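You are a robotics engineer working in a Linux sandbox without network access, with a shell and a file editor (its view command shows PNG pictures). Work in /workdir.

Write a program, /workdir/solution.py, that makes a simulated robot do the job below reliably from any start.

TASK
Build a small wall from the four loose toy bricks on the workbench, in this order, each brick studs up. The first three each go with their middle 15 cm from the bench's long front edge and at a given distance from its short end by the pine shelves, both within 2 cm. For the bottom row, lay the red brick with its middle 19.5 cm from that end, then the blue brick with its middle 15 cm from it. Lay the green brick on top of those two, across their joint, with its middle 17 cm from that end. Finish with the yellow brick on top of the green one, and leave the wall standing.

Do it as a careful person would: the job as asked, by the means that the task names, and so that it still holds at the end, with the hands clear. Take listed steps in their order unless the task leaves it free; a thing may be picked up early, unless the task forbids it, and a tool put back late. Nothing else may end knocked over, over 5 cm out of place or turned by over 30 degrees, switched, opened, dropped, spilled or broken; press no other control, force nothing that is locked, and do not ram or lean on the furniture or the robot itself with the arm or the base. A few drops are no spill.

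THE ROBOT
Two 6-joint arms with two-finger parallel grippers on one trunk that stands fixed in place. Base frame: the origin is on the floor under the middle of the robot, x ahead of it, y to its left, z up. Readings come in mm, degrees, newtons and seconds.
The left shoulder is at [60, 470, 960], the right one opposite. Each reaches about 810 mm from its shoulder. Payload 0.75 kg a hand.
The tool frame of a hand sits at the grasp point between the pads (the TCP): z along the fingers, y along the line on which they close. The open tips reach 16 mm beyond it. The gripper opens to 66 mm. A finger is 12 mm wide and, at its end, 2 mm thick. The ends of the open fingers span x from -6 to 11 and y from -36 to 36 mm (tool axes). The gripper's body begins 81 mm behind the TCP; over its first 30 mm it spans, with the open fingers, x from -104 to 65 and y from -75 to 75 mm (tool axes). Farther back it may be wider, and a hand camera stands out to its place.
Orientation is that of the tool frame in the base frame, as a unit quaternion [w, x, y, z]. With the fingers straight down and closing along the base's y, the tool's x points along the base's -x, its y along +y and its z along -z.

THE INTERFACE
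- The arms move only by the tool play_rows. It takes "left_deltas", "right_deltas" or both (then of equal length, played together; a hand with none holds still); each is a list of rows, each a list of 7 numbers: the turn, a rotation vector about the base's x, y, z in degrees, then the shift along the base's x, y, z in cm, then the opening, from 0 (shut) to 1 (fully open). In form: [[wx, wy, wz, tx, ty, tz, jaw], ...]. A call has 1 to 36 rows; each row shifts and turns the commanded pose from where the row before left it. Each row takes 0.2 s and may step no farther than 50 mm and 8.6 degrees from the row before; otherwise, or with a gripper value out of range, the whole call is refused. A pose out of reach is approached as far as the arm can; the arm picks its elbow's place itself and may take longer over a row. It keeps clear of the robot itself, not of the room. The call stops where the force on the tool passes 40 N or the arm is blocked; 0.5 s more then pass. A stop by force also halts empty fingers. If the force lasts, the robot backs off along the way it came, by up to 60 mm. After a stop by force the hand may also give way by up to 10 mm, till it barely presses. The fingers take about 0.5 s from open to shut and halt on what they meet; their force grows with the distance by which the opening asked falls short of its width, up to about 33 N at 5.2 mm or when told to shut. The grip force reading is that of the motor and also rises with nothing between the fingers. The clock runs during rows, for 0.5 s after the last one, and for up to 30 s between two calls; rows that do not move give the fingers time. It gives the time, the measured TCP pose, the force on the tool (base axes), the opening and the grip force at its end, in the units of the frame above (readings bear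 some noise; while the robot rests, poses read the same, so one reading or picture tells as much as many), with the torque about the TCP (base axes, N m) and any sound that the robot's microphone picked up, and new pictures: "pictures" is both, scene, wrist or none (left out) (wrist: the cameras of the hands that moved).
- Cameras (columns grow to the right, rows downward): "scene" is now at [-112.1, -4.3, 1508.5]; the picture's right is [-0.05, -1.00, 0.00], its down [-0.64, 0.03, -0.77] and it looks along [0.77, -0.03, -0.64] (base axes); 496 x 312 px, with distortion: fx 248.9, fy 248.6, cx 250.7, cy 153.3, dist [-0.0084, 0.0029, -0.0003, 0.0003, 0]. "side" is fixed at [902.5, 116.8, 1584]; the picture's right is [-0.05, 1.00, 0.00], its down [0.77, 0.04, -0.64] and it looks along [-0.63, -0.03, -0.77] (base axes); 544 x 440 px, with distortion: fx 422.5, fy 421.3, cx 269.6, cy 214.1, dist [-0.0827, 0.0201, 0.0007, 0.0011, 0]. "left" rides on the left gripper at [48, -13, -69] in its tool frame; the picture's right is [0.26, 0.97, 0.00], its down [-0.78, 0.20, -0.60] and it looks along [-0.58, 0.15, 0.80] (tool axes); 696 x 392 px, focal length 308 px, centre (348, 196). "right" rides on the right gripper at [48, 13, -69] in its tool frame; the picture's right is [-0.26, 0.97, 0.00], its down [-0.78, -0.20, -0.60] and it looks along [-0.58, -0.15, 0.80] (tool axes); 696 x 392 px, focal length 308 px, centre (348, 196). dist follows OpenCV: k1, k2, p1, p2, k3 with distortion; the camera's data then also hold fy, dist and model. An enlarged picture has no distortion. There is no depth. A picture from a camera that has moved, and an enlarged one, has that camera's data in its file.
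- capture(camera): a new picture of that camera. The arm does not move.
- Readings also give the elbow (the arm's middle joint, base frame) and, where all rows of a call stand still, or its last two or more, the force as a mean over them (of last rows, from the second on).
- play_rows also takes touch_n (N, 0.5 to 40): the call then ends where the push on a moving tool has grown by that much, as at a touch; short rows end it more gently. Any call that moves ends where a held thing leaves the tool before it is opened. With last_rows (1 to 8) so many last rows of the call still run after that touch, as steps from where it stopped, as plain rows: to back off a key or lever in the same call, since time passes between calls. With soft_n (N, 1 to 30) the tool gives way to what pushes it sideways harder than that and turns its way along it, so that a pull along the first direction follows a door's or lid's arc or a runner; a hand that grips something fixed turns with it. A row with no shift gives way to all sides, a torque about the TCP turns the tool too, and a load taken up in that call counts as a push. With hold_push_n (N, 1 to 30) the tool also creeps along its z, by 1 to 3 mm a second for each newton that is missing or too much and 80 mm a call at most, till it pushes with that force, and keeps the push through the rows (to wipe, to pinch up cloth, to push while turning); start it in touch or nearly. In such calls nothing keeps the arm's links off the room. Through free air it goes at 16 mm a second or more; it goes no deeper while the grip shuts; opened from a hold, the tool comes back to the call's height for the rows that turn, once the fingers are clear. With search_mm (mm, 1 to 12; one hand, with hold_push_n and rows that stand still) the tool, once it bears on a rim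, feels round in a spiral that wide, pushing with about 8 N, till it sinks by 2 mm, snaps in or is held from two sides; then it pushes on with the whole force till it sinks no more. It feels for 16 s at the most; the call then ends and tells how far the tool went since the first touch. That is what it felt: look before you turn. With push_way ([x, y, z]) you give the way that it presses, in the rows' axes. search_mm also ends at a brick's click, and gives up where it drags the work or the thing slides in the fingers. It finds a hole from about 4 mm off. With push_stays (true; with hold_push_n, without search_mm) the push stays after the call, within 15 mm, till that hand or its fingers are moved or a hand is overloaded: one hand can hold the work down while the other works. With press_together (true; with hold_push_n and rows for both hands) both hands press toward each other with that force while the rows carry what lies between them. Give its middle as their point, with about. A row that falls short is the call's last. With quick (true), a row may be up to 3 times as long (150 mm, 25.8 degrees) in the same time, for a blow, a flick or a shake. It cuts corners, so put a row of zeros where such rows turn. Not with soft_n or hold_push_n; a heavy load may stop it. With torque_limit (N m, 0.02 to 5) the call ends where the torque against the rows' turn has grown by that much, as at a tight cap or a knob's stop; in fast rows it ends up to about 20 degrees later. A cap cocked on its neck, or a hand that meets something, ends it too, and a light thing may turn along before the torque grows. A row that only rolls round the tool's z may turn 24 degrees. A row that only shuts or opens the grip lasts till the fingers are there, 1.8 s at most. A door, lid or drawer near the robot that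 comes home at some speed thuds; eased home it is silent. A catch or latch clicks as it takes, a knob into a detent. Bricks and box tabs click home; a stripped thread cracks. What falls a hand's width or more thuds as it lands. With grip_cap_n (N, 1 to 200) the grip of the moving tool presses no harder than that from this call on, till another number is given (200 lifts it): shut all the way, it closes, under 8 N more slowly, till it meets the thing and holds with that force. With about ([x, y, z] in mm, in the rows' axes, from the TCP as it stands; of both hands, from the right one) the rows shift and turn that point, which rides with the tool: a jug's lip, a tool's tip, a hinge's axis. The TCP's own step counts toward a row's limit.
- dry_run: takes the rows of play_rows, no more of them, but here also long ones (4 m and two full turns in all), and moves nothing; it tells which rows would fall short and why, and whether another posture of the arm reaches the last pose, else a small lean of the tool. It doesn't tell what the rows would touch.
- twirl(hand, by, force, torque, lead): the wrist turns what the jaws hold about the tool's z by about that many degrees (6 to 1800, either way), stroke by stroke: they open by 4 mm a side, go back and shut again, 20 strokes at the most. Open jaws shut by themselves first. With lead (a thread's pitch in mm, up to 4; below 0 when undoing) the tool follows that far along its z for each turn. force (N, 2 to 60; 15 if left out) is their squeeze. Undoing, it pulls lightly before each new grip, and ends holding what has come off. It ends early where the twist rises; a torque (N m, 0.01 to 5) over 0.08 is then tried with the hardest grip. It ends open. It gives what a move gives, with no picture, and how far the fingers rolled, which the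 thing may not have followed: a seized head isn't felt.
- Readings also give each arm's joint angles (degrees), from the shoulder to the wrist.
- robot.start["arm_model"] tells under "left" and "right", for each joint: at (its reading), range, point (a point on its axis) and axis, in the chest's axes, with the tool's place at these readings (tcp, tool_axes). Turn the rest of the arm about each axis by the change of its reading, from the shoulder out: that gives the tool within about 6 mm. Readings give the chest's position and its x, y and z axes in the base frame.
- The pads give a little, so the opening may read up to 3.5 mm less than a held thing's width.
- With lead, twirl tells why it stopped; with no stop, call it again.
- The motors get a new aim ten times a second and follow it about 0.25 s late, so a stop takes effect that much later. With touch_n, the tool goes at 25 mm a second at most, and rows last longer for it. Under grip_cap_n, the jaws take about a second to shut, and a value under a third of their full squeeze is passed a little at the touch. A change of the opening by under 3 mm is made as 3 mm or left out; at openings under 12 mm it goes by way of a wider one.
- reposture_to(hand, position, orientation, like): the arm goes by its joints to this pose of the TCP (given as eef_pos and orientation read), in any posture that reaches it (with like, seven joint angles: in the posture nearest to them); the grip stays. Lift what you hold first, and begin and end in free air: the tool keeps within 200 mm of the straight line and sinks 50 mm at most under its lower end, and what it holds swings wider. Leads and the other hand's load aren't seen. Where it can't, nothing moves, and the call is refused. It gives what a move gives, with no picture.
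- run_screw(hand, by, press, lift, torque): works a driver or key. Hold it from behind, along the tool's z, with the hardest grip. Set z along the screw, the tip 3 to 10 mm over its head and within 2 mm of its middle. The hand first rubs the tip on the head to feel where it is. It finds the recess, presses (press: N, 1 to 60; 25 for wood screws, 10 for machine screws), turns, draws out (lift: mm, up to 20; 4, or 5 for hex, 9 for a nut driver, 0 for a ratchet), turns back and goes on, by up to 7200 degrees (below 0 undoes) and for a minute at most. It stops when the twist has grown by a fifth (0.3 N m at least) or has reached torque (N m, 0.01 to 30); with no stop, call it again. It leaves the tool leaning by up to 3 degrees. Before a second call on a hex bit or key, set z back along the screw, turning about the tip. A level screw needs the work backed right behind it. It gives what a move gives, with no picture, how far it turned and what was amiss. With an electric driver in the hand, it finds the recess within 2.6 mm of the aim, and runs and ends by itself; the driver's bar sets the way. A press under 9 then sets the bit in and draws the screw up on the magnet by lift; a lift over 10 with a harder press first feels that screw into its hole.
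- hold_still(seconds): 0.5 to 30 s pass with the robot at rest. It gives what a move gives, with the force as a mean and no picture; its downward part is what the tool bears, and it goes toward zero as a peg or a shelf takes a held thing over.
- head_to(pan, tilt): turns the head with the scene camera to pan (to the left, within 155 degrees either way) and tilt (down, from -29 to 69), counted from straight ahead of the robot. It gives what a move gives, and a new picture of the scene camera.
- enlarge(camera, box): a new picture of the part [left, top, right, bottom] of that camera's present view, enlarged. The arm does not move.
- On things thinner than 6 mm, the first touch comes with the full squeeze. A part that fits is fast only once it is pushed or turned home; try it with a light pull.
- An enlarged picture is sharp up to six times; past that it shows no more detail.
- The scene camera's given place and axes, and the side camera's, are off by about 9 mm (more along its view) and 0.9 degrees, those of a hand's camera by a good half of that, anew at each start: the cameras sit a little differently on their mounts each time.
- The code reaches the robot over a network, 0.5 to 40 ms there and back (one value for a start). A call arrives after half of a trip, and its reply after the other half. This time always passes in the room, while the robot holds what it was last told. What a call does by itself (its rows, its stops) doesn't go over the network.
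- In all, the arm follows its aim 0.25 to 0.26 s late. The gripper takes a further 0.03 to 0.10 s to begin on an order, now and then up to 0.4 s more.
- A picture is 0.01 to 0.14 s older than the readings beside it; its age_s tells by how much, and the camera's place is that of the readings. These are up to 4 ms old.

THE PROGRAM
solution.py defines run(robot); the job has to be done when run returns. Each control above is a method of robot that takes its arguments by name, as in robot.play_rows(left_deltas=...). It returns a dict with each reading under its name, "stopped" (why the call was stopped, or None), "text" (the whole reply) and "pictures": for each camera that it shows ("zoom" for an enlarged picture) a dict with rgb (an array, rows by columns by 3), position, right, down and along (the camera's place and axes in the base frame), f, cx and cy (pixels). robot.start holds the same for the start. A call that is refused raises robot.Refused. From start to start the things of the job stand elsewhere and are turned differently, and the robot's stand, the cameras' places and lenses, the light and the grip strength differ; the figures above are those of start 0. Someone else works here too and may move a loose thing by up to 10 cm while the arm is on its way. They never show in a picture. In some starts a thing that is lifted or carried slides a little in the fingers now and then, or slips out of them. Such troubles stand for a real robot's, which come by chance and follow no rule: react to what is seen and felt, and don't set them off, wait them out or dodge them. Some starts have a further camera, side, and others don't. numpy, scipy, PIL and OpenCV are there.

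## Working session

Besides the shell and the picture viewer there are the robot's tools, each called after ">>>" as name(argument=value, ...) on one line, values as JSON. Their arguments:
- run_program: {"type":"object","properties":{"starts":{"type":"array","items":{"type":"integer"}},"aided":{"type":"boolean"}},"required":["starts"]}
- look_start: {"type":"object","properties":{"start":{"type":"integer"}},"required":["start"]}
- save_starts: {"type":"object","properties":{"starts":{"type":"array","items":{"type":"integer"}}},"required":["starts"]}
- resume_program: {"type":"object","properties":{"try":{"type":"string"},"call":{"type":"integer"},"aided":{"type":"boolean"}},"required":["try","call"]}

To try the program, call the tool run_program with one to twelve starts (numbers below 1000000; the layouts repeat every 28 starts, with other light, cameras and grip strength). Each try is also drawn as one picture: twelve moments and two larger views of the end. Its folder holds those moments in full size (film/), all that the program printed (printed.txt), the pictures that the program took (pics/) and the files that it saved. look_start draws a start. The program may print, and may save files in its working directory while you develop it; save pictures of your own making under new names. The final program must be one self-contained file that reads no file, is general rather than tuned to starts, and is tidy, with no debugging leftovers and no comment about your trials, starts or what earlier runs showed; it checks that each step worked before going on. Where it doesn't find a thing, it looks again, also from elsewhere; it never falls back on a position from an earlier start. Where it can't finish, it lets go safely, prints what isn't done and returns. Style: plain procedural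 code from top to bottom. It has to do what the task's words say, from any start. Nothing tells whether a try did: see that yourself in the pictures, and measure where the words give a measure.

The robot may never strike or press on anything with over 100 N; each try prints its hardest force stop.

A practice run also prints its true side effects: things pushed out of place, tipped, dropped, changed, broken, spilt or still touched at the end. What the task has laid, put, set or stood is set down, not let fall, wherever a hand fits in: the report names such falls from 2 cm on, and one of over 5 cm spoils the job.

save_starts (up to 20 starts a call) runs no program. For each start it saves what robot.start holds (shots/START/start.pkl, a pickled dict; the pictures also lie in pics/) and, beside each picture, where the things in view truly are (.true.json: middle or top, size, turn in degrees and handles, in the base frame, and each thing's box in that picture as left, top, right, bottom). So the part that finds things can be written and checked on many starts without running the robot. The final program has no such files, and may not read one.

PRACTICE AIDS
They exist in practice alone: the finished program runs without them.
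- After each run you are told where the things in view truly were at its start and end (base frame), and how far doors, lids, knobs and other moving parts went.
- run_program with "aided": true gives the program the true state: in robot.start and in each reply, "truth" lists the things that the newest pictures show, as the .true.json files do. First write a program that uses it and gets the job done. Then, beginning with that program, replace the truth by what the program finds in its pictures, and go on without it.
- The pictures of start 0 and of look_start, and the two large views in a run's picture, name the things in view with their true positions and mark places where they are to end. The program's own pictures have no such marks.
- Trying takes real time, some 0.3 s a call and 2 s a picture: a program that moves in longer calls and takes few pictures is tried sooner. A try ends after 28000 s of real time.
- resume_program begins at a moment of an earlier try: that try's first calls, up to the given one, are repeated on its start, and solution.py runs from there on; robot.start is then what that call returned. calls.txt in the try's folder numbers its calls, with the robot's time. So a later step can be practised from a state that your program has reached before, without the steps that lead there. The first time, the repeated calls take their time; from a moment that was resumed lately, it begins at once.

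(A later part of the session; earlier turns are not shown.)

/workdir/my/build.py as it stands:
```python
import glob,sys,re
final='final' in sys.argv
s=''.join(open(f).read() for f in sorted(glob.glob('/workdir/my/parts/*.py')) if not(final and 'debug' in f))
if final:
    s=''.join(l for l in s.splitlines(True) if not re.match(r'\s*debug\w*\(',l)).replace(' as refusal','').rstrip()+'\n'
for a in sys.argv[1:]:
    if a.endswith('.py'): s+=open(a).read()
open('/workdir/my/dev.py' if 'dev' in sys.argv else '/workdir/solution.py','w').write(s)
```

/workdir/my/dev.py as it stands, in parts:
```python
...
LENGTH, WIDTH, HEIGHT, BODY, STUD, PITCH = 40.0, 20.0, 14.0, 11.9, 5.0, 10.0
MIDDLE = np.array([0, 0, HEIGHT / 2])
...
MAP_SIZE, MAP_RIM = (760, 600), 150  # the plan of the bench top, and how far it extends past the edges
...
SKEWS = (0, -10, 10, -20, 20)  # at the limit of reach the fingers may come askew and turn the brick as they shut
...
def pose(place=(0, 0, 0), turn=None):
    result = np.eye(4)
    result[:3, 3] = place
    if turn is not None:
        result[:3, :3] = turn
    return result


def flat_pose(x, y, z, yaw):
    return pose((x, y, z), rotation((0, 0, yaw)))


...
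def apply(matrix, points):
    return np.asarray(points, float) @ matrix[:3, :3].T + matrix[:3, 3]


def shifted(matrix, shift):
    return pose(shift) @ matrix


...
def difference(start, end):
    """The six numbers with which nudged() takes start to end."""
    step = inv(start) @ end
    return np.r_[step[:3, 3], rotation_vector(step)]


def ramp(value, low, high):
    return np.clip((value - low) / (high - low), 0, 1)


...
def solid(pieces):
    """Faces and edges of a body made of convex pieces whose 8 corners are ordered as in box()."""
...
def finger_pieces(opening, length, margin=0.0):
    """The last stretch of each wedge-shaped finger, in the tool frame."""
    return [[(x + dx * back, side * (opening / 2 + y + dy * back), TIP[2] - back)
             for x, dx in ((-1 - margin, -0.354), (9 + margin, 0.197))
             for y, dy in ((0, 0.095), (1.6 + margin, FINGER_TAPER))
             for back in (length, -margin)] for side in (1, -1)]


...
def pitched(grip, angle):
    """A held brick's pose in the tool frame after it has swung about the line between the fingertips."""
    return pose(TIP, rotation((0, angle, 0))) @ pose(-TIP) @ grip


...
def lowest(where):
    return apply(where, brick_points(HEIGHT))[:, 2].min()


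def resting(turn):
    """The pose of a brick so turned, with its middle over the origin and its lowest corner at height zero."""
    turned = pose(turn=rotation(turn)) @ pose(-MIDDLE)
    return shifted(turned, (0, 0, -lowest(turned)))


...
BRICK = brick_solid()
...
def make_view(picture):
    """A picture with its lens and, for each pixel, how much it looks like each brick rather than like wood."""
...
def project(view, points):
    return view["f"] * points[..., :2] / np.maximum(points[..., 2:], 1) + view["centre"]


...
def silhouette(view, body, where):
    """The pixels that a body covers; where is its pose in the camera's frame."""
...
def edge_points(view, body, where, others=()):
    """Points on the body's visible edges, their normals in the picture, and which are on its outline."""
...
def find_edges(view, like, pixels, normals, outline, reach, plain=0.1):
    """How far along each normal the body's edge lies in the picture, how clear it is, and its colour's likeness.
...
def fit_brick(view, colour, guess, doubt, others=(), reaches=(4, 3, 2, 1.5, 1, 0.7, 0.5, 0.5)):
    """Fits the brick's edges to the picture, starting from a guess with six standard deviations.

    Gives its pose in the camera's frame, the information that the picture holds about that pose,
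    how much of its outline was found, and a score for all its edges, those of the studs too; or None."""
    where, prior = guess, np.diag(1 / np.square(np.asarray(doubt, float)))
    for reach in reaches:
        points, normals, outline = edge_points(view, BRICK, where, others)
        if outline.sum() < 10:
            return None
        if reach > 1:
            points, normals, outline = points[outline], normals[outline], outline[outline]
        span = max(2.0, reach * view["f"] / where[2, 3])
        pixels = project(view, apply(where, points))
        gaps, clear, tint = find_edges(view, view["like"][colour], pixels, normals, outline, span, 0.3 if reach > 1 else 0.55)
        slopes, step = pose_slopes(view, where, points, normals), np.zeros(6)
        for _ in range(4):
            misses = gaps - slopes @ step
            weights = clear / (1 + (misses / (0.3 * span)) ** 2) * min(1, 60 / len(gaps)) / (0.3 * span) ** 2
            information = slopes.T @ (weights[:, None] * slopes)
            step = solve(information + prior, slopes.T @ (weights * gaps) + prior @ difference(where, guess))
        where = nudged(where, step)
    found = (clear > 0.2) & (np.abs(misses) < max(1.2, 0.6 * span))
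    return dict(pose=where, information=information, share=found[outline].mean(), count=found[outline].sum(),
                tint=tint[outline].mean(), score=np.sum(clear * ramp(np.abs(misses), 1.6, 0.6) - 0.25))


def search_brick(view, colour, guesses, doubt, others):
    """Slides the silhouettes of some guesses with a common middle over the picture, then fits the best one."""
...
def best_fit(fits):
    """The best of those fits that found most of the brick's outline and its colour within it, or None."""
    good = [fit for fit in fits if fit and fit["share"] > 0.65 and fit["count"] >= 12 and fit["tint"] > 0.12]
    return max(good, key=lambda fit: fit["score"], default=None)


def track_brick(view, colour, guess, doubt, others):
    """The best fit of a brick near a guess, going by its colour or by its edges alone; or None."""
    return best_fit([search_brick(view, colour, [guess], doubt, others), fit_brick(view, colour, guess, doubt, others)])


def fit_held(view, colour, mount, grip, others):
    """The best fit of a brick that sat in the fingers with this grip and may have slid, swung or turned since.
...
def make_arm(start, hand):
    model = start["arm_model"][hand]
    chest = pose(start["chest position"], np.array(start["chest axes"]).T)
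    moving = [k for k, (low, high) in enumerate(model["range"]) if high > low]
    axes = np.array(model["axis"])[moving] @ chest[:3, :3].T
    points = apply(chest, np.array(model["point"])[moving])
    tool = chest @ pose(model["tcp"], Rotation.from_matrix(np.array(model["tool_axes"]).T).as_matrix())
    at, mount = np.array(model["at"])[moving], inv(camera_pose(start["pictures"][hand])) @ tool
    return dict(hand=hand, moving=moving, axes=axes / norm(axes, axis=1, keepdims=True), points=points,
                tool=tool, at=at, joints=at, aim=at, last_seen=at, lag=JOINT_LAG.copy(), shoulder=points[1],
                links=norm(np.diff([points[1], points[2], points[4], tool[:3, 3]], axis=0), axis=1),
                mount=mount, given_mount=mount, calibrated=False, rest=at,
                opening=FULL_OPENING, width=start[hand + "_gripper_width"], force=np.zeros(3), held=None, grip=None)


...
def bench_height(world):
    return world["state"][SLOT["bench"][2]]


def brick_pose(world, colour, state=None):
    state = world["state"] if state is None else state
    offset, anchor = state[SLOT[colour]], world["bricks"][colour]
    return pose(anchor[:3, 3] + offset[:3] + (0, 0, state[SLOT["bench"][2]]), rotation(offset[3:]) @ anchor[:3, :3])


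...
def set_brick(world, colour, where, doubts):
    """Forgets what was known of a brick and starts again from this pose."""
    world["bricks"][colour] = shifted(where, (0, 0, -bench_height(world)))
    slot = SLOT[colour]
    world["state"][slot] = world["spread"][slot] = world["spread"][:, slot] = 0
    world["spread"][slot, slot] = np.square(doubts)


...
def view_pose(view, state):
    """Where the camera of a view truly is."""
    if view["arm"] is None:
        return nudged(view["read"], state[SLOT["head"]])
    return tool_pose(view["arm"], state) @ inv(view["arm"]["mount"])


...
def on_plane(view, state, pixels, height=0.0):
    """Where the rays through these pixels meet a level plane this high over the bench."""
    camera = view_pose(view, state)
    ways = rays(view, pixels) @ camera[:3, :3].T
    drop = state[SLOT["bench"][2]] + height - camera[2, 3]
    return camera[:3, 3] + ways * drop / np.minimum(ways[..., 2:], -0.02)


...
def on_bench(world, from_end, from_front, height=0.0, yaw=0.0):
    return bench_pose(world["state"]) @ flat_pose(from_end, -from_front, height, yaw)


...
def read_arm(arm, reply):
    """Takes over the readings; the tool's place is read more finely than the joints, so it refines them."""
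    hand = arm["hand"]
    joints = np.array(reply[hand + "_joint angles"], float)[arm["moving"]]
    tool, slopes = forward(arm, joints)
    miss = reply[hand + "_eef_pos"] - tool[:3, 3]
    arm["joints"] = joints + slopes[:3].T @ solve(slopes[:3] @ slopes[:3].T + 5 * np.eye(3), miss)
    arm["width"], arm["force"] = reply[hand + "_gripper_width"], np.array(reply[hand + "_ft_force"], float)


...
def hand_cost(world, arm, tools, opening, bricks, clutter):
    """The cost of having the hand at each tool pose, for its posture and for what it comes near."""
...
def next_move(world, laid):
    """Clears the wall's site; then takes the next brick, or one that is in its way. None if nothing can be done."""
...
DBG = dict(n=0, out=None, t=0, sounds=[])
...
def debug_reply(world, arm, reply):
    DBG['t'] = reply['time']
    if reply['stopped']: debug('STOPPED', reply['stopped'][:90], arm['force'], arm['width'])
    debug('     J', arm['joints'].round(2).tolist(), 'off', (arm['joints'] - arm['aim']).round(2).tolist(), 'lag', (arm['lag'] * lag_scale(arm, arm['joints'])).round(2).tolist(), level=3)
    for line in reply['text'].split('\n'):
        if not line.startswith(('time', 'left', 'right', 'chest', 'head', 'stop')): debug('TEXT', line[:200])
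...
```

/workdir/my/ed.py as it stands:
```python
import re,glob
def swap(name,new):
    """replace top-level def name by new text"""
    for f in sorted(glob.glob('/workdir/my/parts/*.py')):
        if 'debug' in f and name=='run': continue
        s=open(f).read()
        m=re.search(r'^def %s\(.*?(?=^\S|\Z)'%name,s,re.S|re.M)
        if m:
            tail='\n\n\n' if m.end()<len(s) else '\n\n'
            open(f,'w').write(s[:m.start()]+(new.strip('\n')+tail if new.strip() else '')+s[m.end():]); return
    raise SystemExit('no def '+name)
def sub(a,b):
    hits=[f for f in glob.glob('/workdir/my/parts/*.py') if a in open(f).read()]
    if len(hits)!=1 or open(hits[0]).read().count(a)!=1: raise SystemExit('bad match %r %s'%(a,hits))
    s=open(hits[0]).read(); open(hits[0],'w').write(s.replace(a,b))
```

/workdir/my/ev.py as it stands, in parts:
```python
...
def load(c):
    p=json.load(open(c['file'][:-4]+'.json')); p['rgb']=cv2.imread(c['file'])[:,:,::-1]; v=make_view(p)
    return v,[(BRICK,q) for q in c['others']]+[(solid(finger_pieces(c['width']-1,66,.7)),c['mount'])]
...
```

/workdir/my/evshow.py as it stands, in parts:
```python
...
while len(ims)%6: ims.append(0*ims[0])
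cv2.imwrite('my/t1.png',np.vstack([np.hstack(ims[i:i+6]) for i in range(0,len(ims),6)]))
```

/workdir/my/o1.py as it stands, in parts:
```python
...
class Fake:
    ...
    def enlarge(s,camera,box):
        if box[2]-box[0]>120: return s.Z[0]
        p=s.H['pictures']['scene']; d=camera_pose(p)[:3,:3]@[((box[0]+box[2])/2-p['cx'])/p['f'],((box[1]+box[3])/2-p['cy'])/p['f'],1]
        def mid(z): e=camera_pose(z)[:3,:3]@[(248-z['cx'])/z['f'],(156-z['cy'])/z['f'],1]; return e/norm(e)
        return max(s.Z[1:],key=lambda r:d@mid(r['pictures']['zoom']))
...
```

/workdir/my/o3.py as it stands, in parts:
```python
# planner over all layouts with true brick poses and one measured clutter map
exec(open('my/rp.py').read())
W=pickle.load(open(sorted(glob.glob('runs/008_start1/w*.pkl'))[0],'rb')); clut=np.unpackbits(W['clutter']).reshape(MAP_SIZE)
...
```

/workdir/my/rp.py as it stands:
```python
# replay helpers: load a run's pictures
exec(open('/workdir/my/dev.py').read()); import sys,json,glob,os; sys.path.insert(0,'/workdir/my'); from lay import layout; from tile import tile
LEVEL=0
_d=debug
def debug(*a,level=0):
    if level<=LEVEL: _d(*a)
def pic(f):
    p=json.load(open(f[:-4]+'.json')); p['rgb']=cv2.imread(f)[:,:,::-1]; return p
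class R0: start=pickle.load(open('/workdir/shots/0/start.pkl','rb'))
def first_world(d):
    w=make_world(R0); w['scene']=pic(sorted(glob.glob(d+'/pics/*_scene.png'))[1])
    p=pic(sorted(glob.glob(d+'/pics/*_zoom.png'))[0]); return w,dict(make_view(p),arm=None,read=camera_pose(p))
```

```bash
cd /workdir && ls runs/036_start1/pics/*right.png | sed -n 6,22p | tr '\n' ' '; cat > my/g1.py <<'EOF'
exec(open('my/rp.py').read())
W=pickle.load(open('runs/036_start1/w017.pkl','rb')); W['clutter']=np.unpackbits(W['clutter']).reshape(MAP_SIZE)
p=next_move(W,[]); arm=p['arm']; guess=arm['mount']@inv(p['grasp'])
F=sorted(glob.glob('runs/036_start1/pics/*right.png')); ims=[]
others=[(solid(finger_pieces(32.9-1,66,.7)),arm['mount'])]
D=(3,3,2,2,2,3.5)
cases=[]
for f in [F[k] for k in (7,10,13,16)]:
    v=make_view(pic(f)); print(f)
    cases.append(dict(file=f,guess=guess,mount=arm['mount'],width=32.9,others=[],colour='red',held=False,old='None'))
    for name,fit in (('search',search_brick(v,'red',[guess],D,others)),('edges',fit_brick(v,'red',guess,D,others)),('fine',fit_brick(v,'red',guess,D,others,(1.5,1,.7,.5,.5)))):
        print('  ',name,fit and (difference(guess,fit['pose']),round(fit['share'],2),fit['count'],round(fit['tint'],2),round(fit['score'])))
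        im=v['rgb'][:,:,::-1].astype(np.uint8).copy()
        if fit:
            P,n,o=edge_points(v,BRICK,fit['pose'],others)
            for x,oo in zip(project(v,apply(fit['pose'],P)),o): im[int(round(x[1])),int(round(x[0]))]=(255,255,255) if oo else (255,0,255)
        ims.append(im[60:210,230:410])
    ims.append(np.dstack([v['like']['red']*255]*3).astype(np.uint8)[60:210,230:410])
pickle.dump(cases,open('my/cases4.pkl','wb'))
os.remove('my/t1.png'); cv2.imwrite('my/t1.png',cv2.resize(np.vstack([np.hstack(ims[i:i+4]) for i in range(0,12,4)]),None,fx=1.8,fy=1.8))
EOF
python3 my/g1.py
```

```text
runs/036_start1/pics/075_right.png runs/036_start1/pics/077_right.png runs/036_start1/pics/079_right.png runs/036_start1/pics/087_right.png runs/036_start1/pics/089_right.png runs/036_start1/pics/092_right.png runs/036_start1/pics/099_right.png runs/036_start1/pics/102_right.png runs/036_start1/pics/104_right.png runs/036_start1/pics/111_right.png runs/036_start1/pics/114_right.png runs/036_start1/pics/117_right.png runs/036_start1/pics/124_right.png runs/036_start1/pics/127_right.png runs/036_start1/pics/129_right.png runs/036_start1/pics/132_right.png runs/036_start1/pics/135_right.png runs/036_start1/pics/079_right.png
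   search (array([-0.6,  0.5,  0.4,  0.6, -1.6, -2.5]), np.float64(0.65), np.int64(52), np.float32(0.67), 42)
   edges (array([-0.6,  0.6,  0.4,  0.6, -1.6, -2.5]), np.float64(0.65), np.int64(52), np.float32(0.66), 42)
   fine (array([ 0. , -0.4,  0.8, -0.5, -1.5, -0.4]), np.float64(0.76), np.int64(61), np.float32(0.56), 49)
runs/036_start1/pics/092_right.png
   search (array([ 0. ,  1.3, -0.1,  0.9, -1.8, -1.9]), np.float64(0.62), np.int64(50), np.float32(0.63), 38)
   edges (array([ 0. ,  1.3, -0.1,  0.9, -1.8, -1.9]), np.float64(0.62), np.int64(50), np.float32(0.62), 38)
   fine (array([ 0.7,  0.3,  0.9, -0.1, -0. ,  0.1]), np.float64(0.79), np.int64(63), np.float32(0.62), 75)
runs/036_start1/pics/104_right.png
   search (array([-0.3, -0. , -0.3,  0.3, -1.7, -2. ]), np.float64(0.63), np.int64(50), np.float32(0.69), 39)
   edges (array([-0.3,  0. , -0.3,  0.3, -1.7, -2.1]), np.float64(0.63), np.int64(50), np.float32(0.69), 39)
   fine (array([-0.2, -0.2, -0.3,  0.1, -1.7, -1.6]), np.float64(0.62), np.int64(49), np.float32(0.63), 39)
runs/036_start1/pics/117_right.png
   search (array([-0.6,  0.7, -0.1,  0.8, -1.8, -2.1]), np.float64(0.62), np.int64(49), np.float32(0.65), 39)
   edges (array([-0.6,  0.7, -0.1,  0.8, -1.8, -2.1]), np.float64(0.62), np.int64(49), np.float32(0.65), 39)
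   fine (array([ 0.1, -0.4,  0.9, -0.1, -0.1, -0.1]), np.float64(0.78), np.int64(63), np.float32(0.63), 73)
```

View /workdir/my/t1.png

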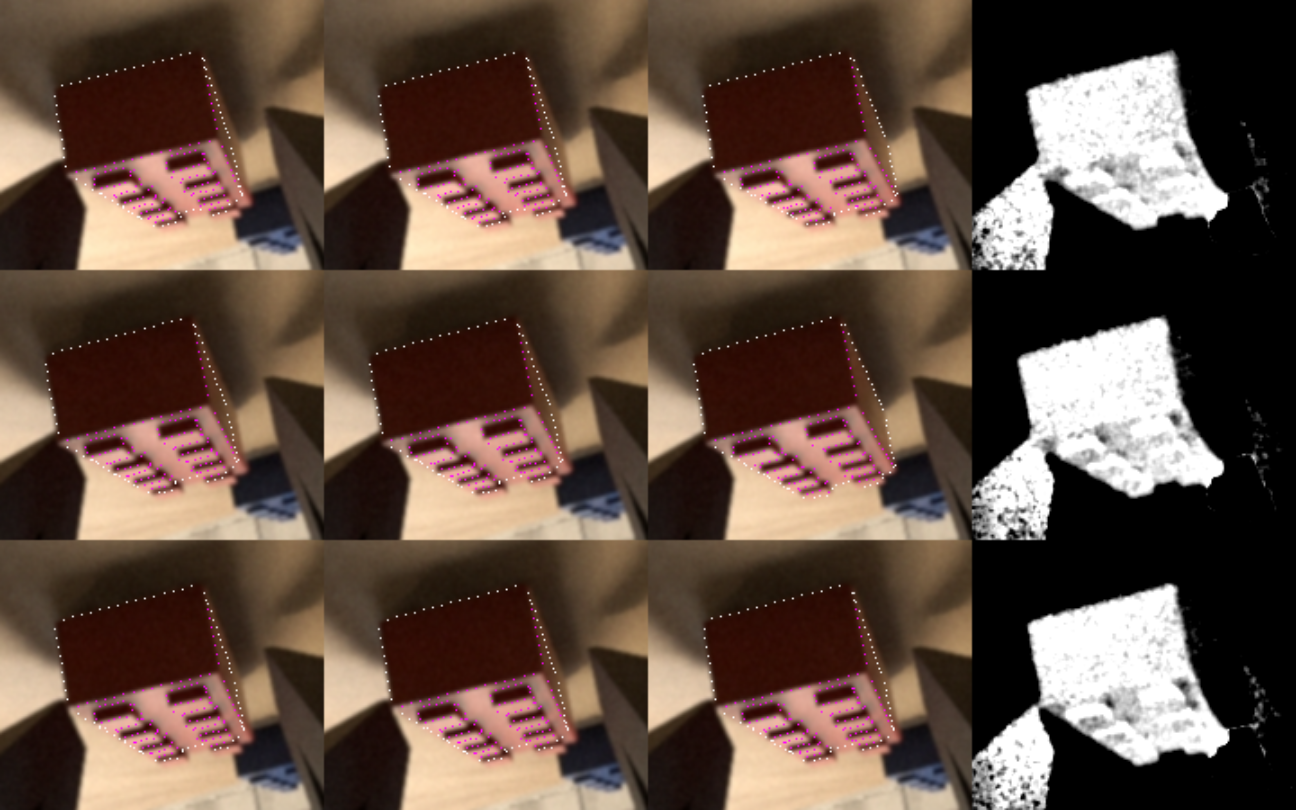

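```bash
cd /workdir && cp my/dev.py my/dev_old.py && cat > my/t.py <<'EOF'
import sys; sys.path.insert(0,'/workdir/my')
from ed import *
swap('track_brick','''
def track_brick(view, colour, guess, doubt, others):
    """The best fit of a brick near a guess, going first by its colour, its outline or all its edges; or None."""
    return best_fit([search_brick(view, colour, [guess], doubt, others), fit_brick(view, colour, guess, doubt, others),
                     fit_brick(view, colour, guess, doubt, others, (1, 1, 0.7, 0.5, 0.5))])
''')
EOF
python3 my/t.py && python3 my/build.py dev && sed -i 's/(1.5,1,.7,.5,.5)/(1,1,.7,.5,.5)/' my/g1.py && python3 my/g1.py | grep fine; for c in my/cases.pkl my/cases3.pkl; do for d in my/dev_old.py my/dev.py; do echo $c $d; python3 my/ev.py $d $c 2>&1 | grep lying; done; done
```

```text
   fine (array([-0.4, -0.3, -0.1, -0.1,  1.5, -0.4]), np.float64(0.64), np.int64(54), np.float32(0.33), 42)
   fine (array([ 0.7,  0.3,  0.4, -0.3, -1.6, -0.1]), np.float64(0.8), np.int64(59), np.float32(0.5), 50)
   fine (array([ 0.3, -0.9,  0.7, -0.7,  0.1, -0.2]), np.float64(0.78), np.int64(63), np.float32(0.65), 72)
   fine (array([-0.3, -0.2, -0.4,  0.1,  0.6, -0.3]), np.float64(0.67), np.int64(55), np.float32(0.34), 28)
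my/cases.pkl my/dev_old.py
lying red 110 lost 3 lost2 4 dev [ 0.8  2.7 16. ] dev2 [0.1 0.7 5.4] >3: 1 share [ 86.  94. 100.] tint [69. 88. 94.] false 0
lying blue 67 lost 6 lost2 6 dev [ 1.5  5.1 10.1] dev2 [0.1 1.3 2.2] >3: 0 share [ 85.  90. 100.] tint [59. 69. 93.] false 0
lying green 112 lost 0 lost2 1 dev [ 0.6  2.9 14.9] dev2 [0.1 1.  4.8] >3: 2 share [83. 89. 98.] tint [23. 28. 80.] false 0
lying yellow 50 lost 1 lost2 1 dev [ 1.2  1.9 13.6] dev2 [0.2 1.6 8.6] >3: 3 share [85. 91. 98.] tint [19. 34. 89.] false 0
my/cases.pkl my/dev.py
lying red 110 lost 3 lost2 4 dev [ 0.8  2.8 16. ] dev2 [0.1 0.7 5.4] >3: 1 share [ 86.  95. 100.] tint [69. 88. 94.] false 0
lying blue 67 lost 6 lost2 6 dev [ 1.5  5.1 10.1] dev2 [0.1 1.3 2.2] >3: 0 share [ 85.  90. 100.] tint [59. 69. 93.] false 0
lying green 112 lost 0 lost2 1 dev [ 0.6  1.9 14.9] dev2 [0.1 1.  4.8] >3: 4 share [83. 90. 98.] tint [28. 30. 80.] false 0
lying yellow 50 lost 1 lost2 1 dev [ 1.2  1.9 13.6] dev2 [0.2 1.6 8.6] >3: 2 share [86. 91. 98.] tint [19. 34. 89.] false 0
my/cases3.pkl my/dev_old.py
Still running in the background as job /tmp/bash_jobs.1000/8cff0f49ed2c (pid 9539).
```

```bash
sleep 240; tail -12 /tmp/bash_jobs.1000/8cff0f49ed2c/stdout; nproc
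```

```text
lying green 112 lost 0 lost2 1 dev [ 0.6  1.9 14.9] dev2 [0.1 1.  4.8] >3: 4 share [83. 90. 98.] tint [28. 30. 80.] false 0
lying yellow 50 lost 1 lost2 1 dev [ 1.2  1.9 13.6] dev2 [0.2 1.6 8.6] >3: 2 share [86. 91. 98.] tint [19. 34. 89.] false 0
my/cases3.pkl my/dev_old.py
lying red 144 lost 3 lost2 3 dev [1.1 3.4 8.7] dev2 [0.2 1.  3.5] >3: 3 share [87. 92. 98.] tint [69. 84. 94.] false 0
lying blue 118 lost 2 lost2 2 dev [1.3 6.2 8.6] dev2 [0.1 1.  3.1] >3: 1 share [ 86.  95. 100.] tint [38. 60. 92.] false 0
lying green 99 lost 1 lost2 4 dev [1.2 2.8 6. ] dev2 [0.2 1.1 4.8] >3: 2 share [ 82.  92. 100.] tint [26. 63. 97.] false 1
lying yellow 82 lost 0 lost2 1 dev [0.9 1.9 2.6] dev2 [0.2 0.8 1.9] >3: 0 share [ 86.  94. 100.] tint [39. 69. 90.] false 0
my/cases3.pkl my/dev.py
lying red 144 lost 3 lost2 3 dev [1.1 3.4 8.7] dev2 [0.2 1.  3.6] >3: 3 share [88. 93. 98.] tint [69. 84. 94.] false 0
lying blue 118 lost 2 lost2 2 dev [1.3 6.3 8.6] dev2 [0.2 1.2 3.1] >3: 2 share [ 83.  96. 100.] tint [38. 60. 92.] false 0
lying green 99 lost 1 lost2 4 dev [1.2 2.6 6. ] dev2 [0.2 1.2 4.8] >3: 3 share [ 83.  92. 100.] tint [26. 63. 97.] false 1
lying yellow 82 lost 0 lost2 1 dev [0.9 1.9 2.6] dev2 [0.2 0.9 3. ] >3: 1 share [ 86.  95. 100.] tint [39. 70. 89.] false 0
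2
```

```bash
cd /workdir && python3 my/build.py final && cat > my/lint.py <<'EOF'
import ast,re,collections
src=open('/workdir/solution.py').read(); tree=ast.parse(src)
loads=collections.Counter(n.id for n in ast.walk(tree) if isinstance(n,ast.Name) and isinstance(n.ctx,ast.Load))
for n in tree.body:
    if isinstance(n,ast.FunctionDef):
        if not loads[n.name] and n.name!='run': print('unused def',n.name)
        L={x.id for x in ast.walk(n) if isinstance(x,ast.Name) and isinstance(x.ctx,ast.Load)}
        S={x.id for x in ast.walk(n) if isinstance(x,ast.Name) and isinstance(x.ctx,ast.Store)}|{a.arg for a in n.args.args}
        for s in S-L-{'_'}: print('unused local',n.name,s)
    elif isinstance(n,ast.Assign):
        for x in ast.walk(n):
            if isinstance(x,ast.Name) and isinstance(x.ctx,ast.Store) and not loads[x.id]: print('unused const',x.id)
keys=set(k.arg for n in ast.walk(tree) if isinstance(n,ast.Call) and getattr(n.func,'id','')=='dict' for k in n.keywords)
used=set(n.slice.value for n in ast.walk(tree) if isinstance(n,ast.Subscript) and isinstance(n.slice,ast.Constant) and isinstance(n.ctx,ast.Load))
print('keys never read',keys-used)
for i,l in enumerate(src.split('\n'),1):
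    if len(l)>120: print(i,len(l),l)
    if re.search(r'debug|truth|pickle|open\(|trial|start \d',l): print('??',i,l)
print(len(src.split('\n')),'lines')
EOF
python3 my/lint.py; grep -n -B2 "^# -----" solution.py | head -20
```

```text
keys never read {'green', 'force', 'yellow'}
330 126         gaps, clear, tint = find_edges(view, view["like"][colour], pixels, normals, outline, span, 0.3 if reach > 1 else 0.55)
398 124     grips = [pitched(grip, angle) for angle in range(-60, 61, 12)] + [grip @ flat_pose(0, 0, 0, skew) for skew in SKEWS[1:]]
?? 412     trials = np.array(list(itertools.product(np.arange(-18, 19, 1.5), repeat=3)))
?? 413     score = -1e-4 * np.sum(trials ** 2, 1)
?? 416         pixels = project(view, apply(guess, points + trials[:, None]))
?? 419     where = guess @ pose(trials[np.argmax(score)])
633 122     picture = world["robot"].enlarge(camera="scene", box=np.r_[middle - half, middle + half].tolist())["pictures"]["zoom"]
654 121     return project(view, apply(inv(view_pose(view, world["state"])), np.insert(ground, 2, bench_height(world), axis=-1)))
751 121         strange[cv2.dilate(silhouette(view, BRICK, back @ brick_pose(world, colour)), np.ones((9, 9), np.uint8)) > 0] = 0
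803 122         lowered = shifted(where, on_plane(view, world["state"], pixel, row * HEIGHT + middle[2] - lowest(where)) - middle)
835 127     offsets = [apply(brick_pose(world, other), MIDDLE) - apply(brick_pose(world, colour), MIDDLE) for other in world["bricks"]]
1027 122     return (cv2.distanceTransform(1 - plan, cv2.DIST_L2, 5) - cv2.distanceTransform(plan, cv2.DIST_L2, 5)).clip(-500, 500)
1080 124     cost = (3 * ramp(elbow, 50, 22) ** 2 + 12 * ramp(elbow, 34, 14) + 2 * ramp(bend, 35, 15) ** 2 + ramp(twist, 35, 80) ** 2
1111 121             options.append(dict(tools=np.array([tool, flat_pose(0, 0, 0, 180) @ tool]), size=size, cost=14 * slide ** 2))
1118 125     return np.array([[option["cost"] + hand_cost(world, arm, poses @ option["tools"], option["size"] + room, bricks, clutter)
1128 129         alike = [failed["colour"] == colour and min(norm(difference(failed["grasp"], tool)[3:]) for tool in option["tools"]) < 12
1149 123     poses = np.array([on_bench(world, from_end, from_front, 0, yaw) for from_end, from_front, yaw in grid]) @ resting(turn)
1456 122     set_brick(world, colour, shifted(before, 0.6 * plan["push"]), norm(plan["push"]) * np.array([0.4, 0.4, 0, 0, 0, 0.6]))
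1631 lines
53-
54-
55:# ---------------------------------------------------------------- geometry
--
203-
204-
205:# ---------------------------------------------------------------- pictures
--
434-
435-
436:# ---------------------------------------------------------------- the arms' kinematics
--
479-
480-
481:# ---------------------------------------------------------------- what is where
--
615-
616-
617:# ---------------------------------------------------------------- looking with the head
--
```

```bash
cd /workdir && cat > my/t.py <<'EOF'
import sys; sys.path.insert(0,'/workdir/my')
from ed import *
sub('''    arm["width"], arm["force"] = reply[hand + "_gripper_width"], np.array(reply[hand + "_ft_force"], float)''','''    arm["width"] = reply[hand + "_gripper_width"]''')
sub('force=np.zeros(3), held=None','held=None')
sub("""    DBG['t'] = reply['time']\n""","""    DBG['t'] = reply['time']; arm['force'] = np.array(reply[arm['hand'] + '_ft_force'])\n""")
sub('''        pixels = project(view, apply(where, points))
        gaps, clear, tint = find_edges(view, view["like"][colour], pixels, normals, outline, span, 0.3 if reach > 1 else 0.55)
''','''        pixels, plain = project(view, apply(where, points)), 0.3 if reach > 1 else 0.55
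        gaps, clear, tint = find_edges(view, view["like"][colour], pixels, normals, outline, span, plain)
''')
sub('''    grips = [pitched(grip, angle) for angle in range(-60, 61, 12)] + [grip @ flat_pose(0, 0, 0, skew) for skew in SKEWS[1:]]
''','''    grips = [pitched(grip, angle) for angle in range(-60, 61, 12)]
    grips += [grip @ flat_pose(0, 0, 0, skew) for skew in SKEWS[1:]]
''')
sub('''    trials = np.array(list(itertools.product(np.arange(-18, 19, 1.5), repeat=3)))
    score = -1e-4 * np.sum(trials ** 2, 1)''','''    shifts = np.array(list(itertools.product(np.arange(-18, 19, 1.5), repeat=3)))
    score = -1e-4 * np.sum(shifts ** 2, 1)''')
sub('points + trials[:, None]','points + shifts[:, None]')
sub('pose(trials[np.argmax(score)])','pose(shifts[np.argmax(score)])')
sub('''    picture = world["robot"].enlarge(camera="scene", box=np.r_[middle - half, middle + half].tolist())["pictures"]["zoom"]
''','''    reply = world["robot"].enlarge(camera="scene", box=np.r_[middle - half, middle + half].tolist())
    picture = reply["pictures"]["zoom"]
''')
sub('''    return project(view, apply(inv(view_pose(view, world["state"])), np.insert(ground, 2, bench_height(world), axis=-1)))
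''','''    points = np.insert(ground, 2, bench_height(world), axis=-1)
    return project(view, apply(inv(view_pose(view, world["state"])), points))
''')
sub('''        strange[cv2.dilate(silhouette(view, BRICK, back @ brick_pose(world, colour)), np.ones((9, 9), np.uint8)) > 0] = 0
''','''        brick = silhouette(view, BRICK, back @ brick_pose(world, colour))
        strange[cv2.dilate(brick, np.ones((9, 9), np.uint8)) > 0] = 0
''')
sub('''        lowered = shifted(where, on_plane(view, world["state"], pixel, row * HEIGHT + middle[2] - lowest(where)) - middle)
''','''        height = row * HEIGHT + middle[2] - lowest(where)
        lowered = shifted(where, on_plane(view, world["state"], pixel, height) - middle)
''')
sub('''    offsets = [apply(brick_pose(world, other), MIDDLE) - apply(brick_pose(world, colour), MIDDLE) for other in world["bricks"]]
''','''    middle = apply(brick_pose(world, colour), MIDDLE)
    offsets = [apply(brick_pose(world, other), MIDDLE) - middle for other in world["bricks"]]
''')
sub('''    return (cv2.distanceTransform(1 - plan, cv2.DIST_L2, 5) - cv2.distanceTransform(plan, cv2.DIST_L2, 5)).clip(-500, 500)
''','''    outside, inside = (cv2.distanceTransform(cells, cv2.DIST_L2, 5) for cells in (1 - plan, plan))
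    return (outside - inside).clip(-500, 500)
''')
sub('''    cost = (3 * ramp(elbow, 50, 22) ** 2 + 12 * ramp(elbow, 34, 14) + 2 * ramp(bend, 35, 15) ** 2 + ramp(twist, 35, 80) ** 2
            + 1.5 * ramp(roll, 60, 150) ** 2 + 2 * ramp(tilt, 22, 52) ** 2 + 0.2 * ramp(tilt, 15, 0))
''','''    stretch = 3 * ramp(elbow, 50, 22) ** 2 + 12 * ramp(elbow, 34, 14)  # stretched out, friction reads as a large force
    cost = (stretch + 2 * ramp(bend, 35, 15) ** 2 + ramp(twist, 35, 80) ** 2 + 1.5 * ramp(roll, 60, 150) ** 2
            + 2 * ramp(tilt, 22, 52) ** 2 + 0.2 * ramp(tilt, 15, 0))
''')
sub('''            options.append(dict(tools=np.array([tool, flat_pose(0, 0, 0, 180) @ tool]), size=size, cost=14 * slide ** 2))
''','''            tools = np.array([tool, flat_pose(0, 0, 0, 180) @ tool])
            options.append(dict(tools=tools, size=size, cost=14 * slide ** 2))
''')
sub('''    return np.array([[option["cost"] + hand_cost(world, arm, poses @ option["tools"], option["size"] + room, bricks, clutter)
                      for option in options] for arm in world["arms"]]).transpose(2, 0, 1, 3)
''','''    costs = [[option["cost"] + hand_cost(world, arm, poses @ option["tools"], option["size"] + room, bricks, clutter)
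              for option in options] for arm in world["arms"]]
    return np.array(costs).transpose(2, 0, 1, 3)
''')
sub('''        alike = [failed["colour"] == colour and min(norm(difference(failed["grasp"], tool)[3:]) for tool in option["tools"]) < 12
                 for option in options]
''','''        turns = [min(norm(difference(failed["grasp"], tool)[3:]) for tool in option["tools"]) for option in options]
        alike = [failed["colour"] == colour and turn < 12 for turn in turns]
''')
sub('''    poses = np.array([on_bench(world, from_end, from_front, 0, yaw) for from_end, from_front, yaw in grid]) @ resting(turn)
''','''    poses = np.array([on_bench(world, *place, yaw=yaw) for *place, yaw in grid]) @ resting(turn)
''')
sub('''    set_brick(world, colour, shifted(before, 0.6 * plan["push"]), norm(plan["push"]) * np.array([0.4, 0.4, 0, 0, 0, 0.6]))
''','''    doubts = norm(plan["push"]) * np.array([0.4, 0.4, 0, 0, 0, 0.6])
    set_brick(world, colour, shifted(before, 0.6 * plan["push"]), doubts)
''')
EOF
python3 my/t.py && python3 my/build.py final && python3 my/lint.py && python3 my/build.py
```

```text
keys never read {'green', 'yellow'}
1642 lines
```

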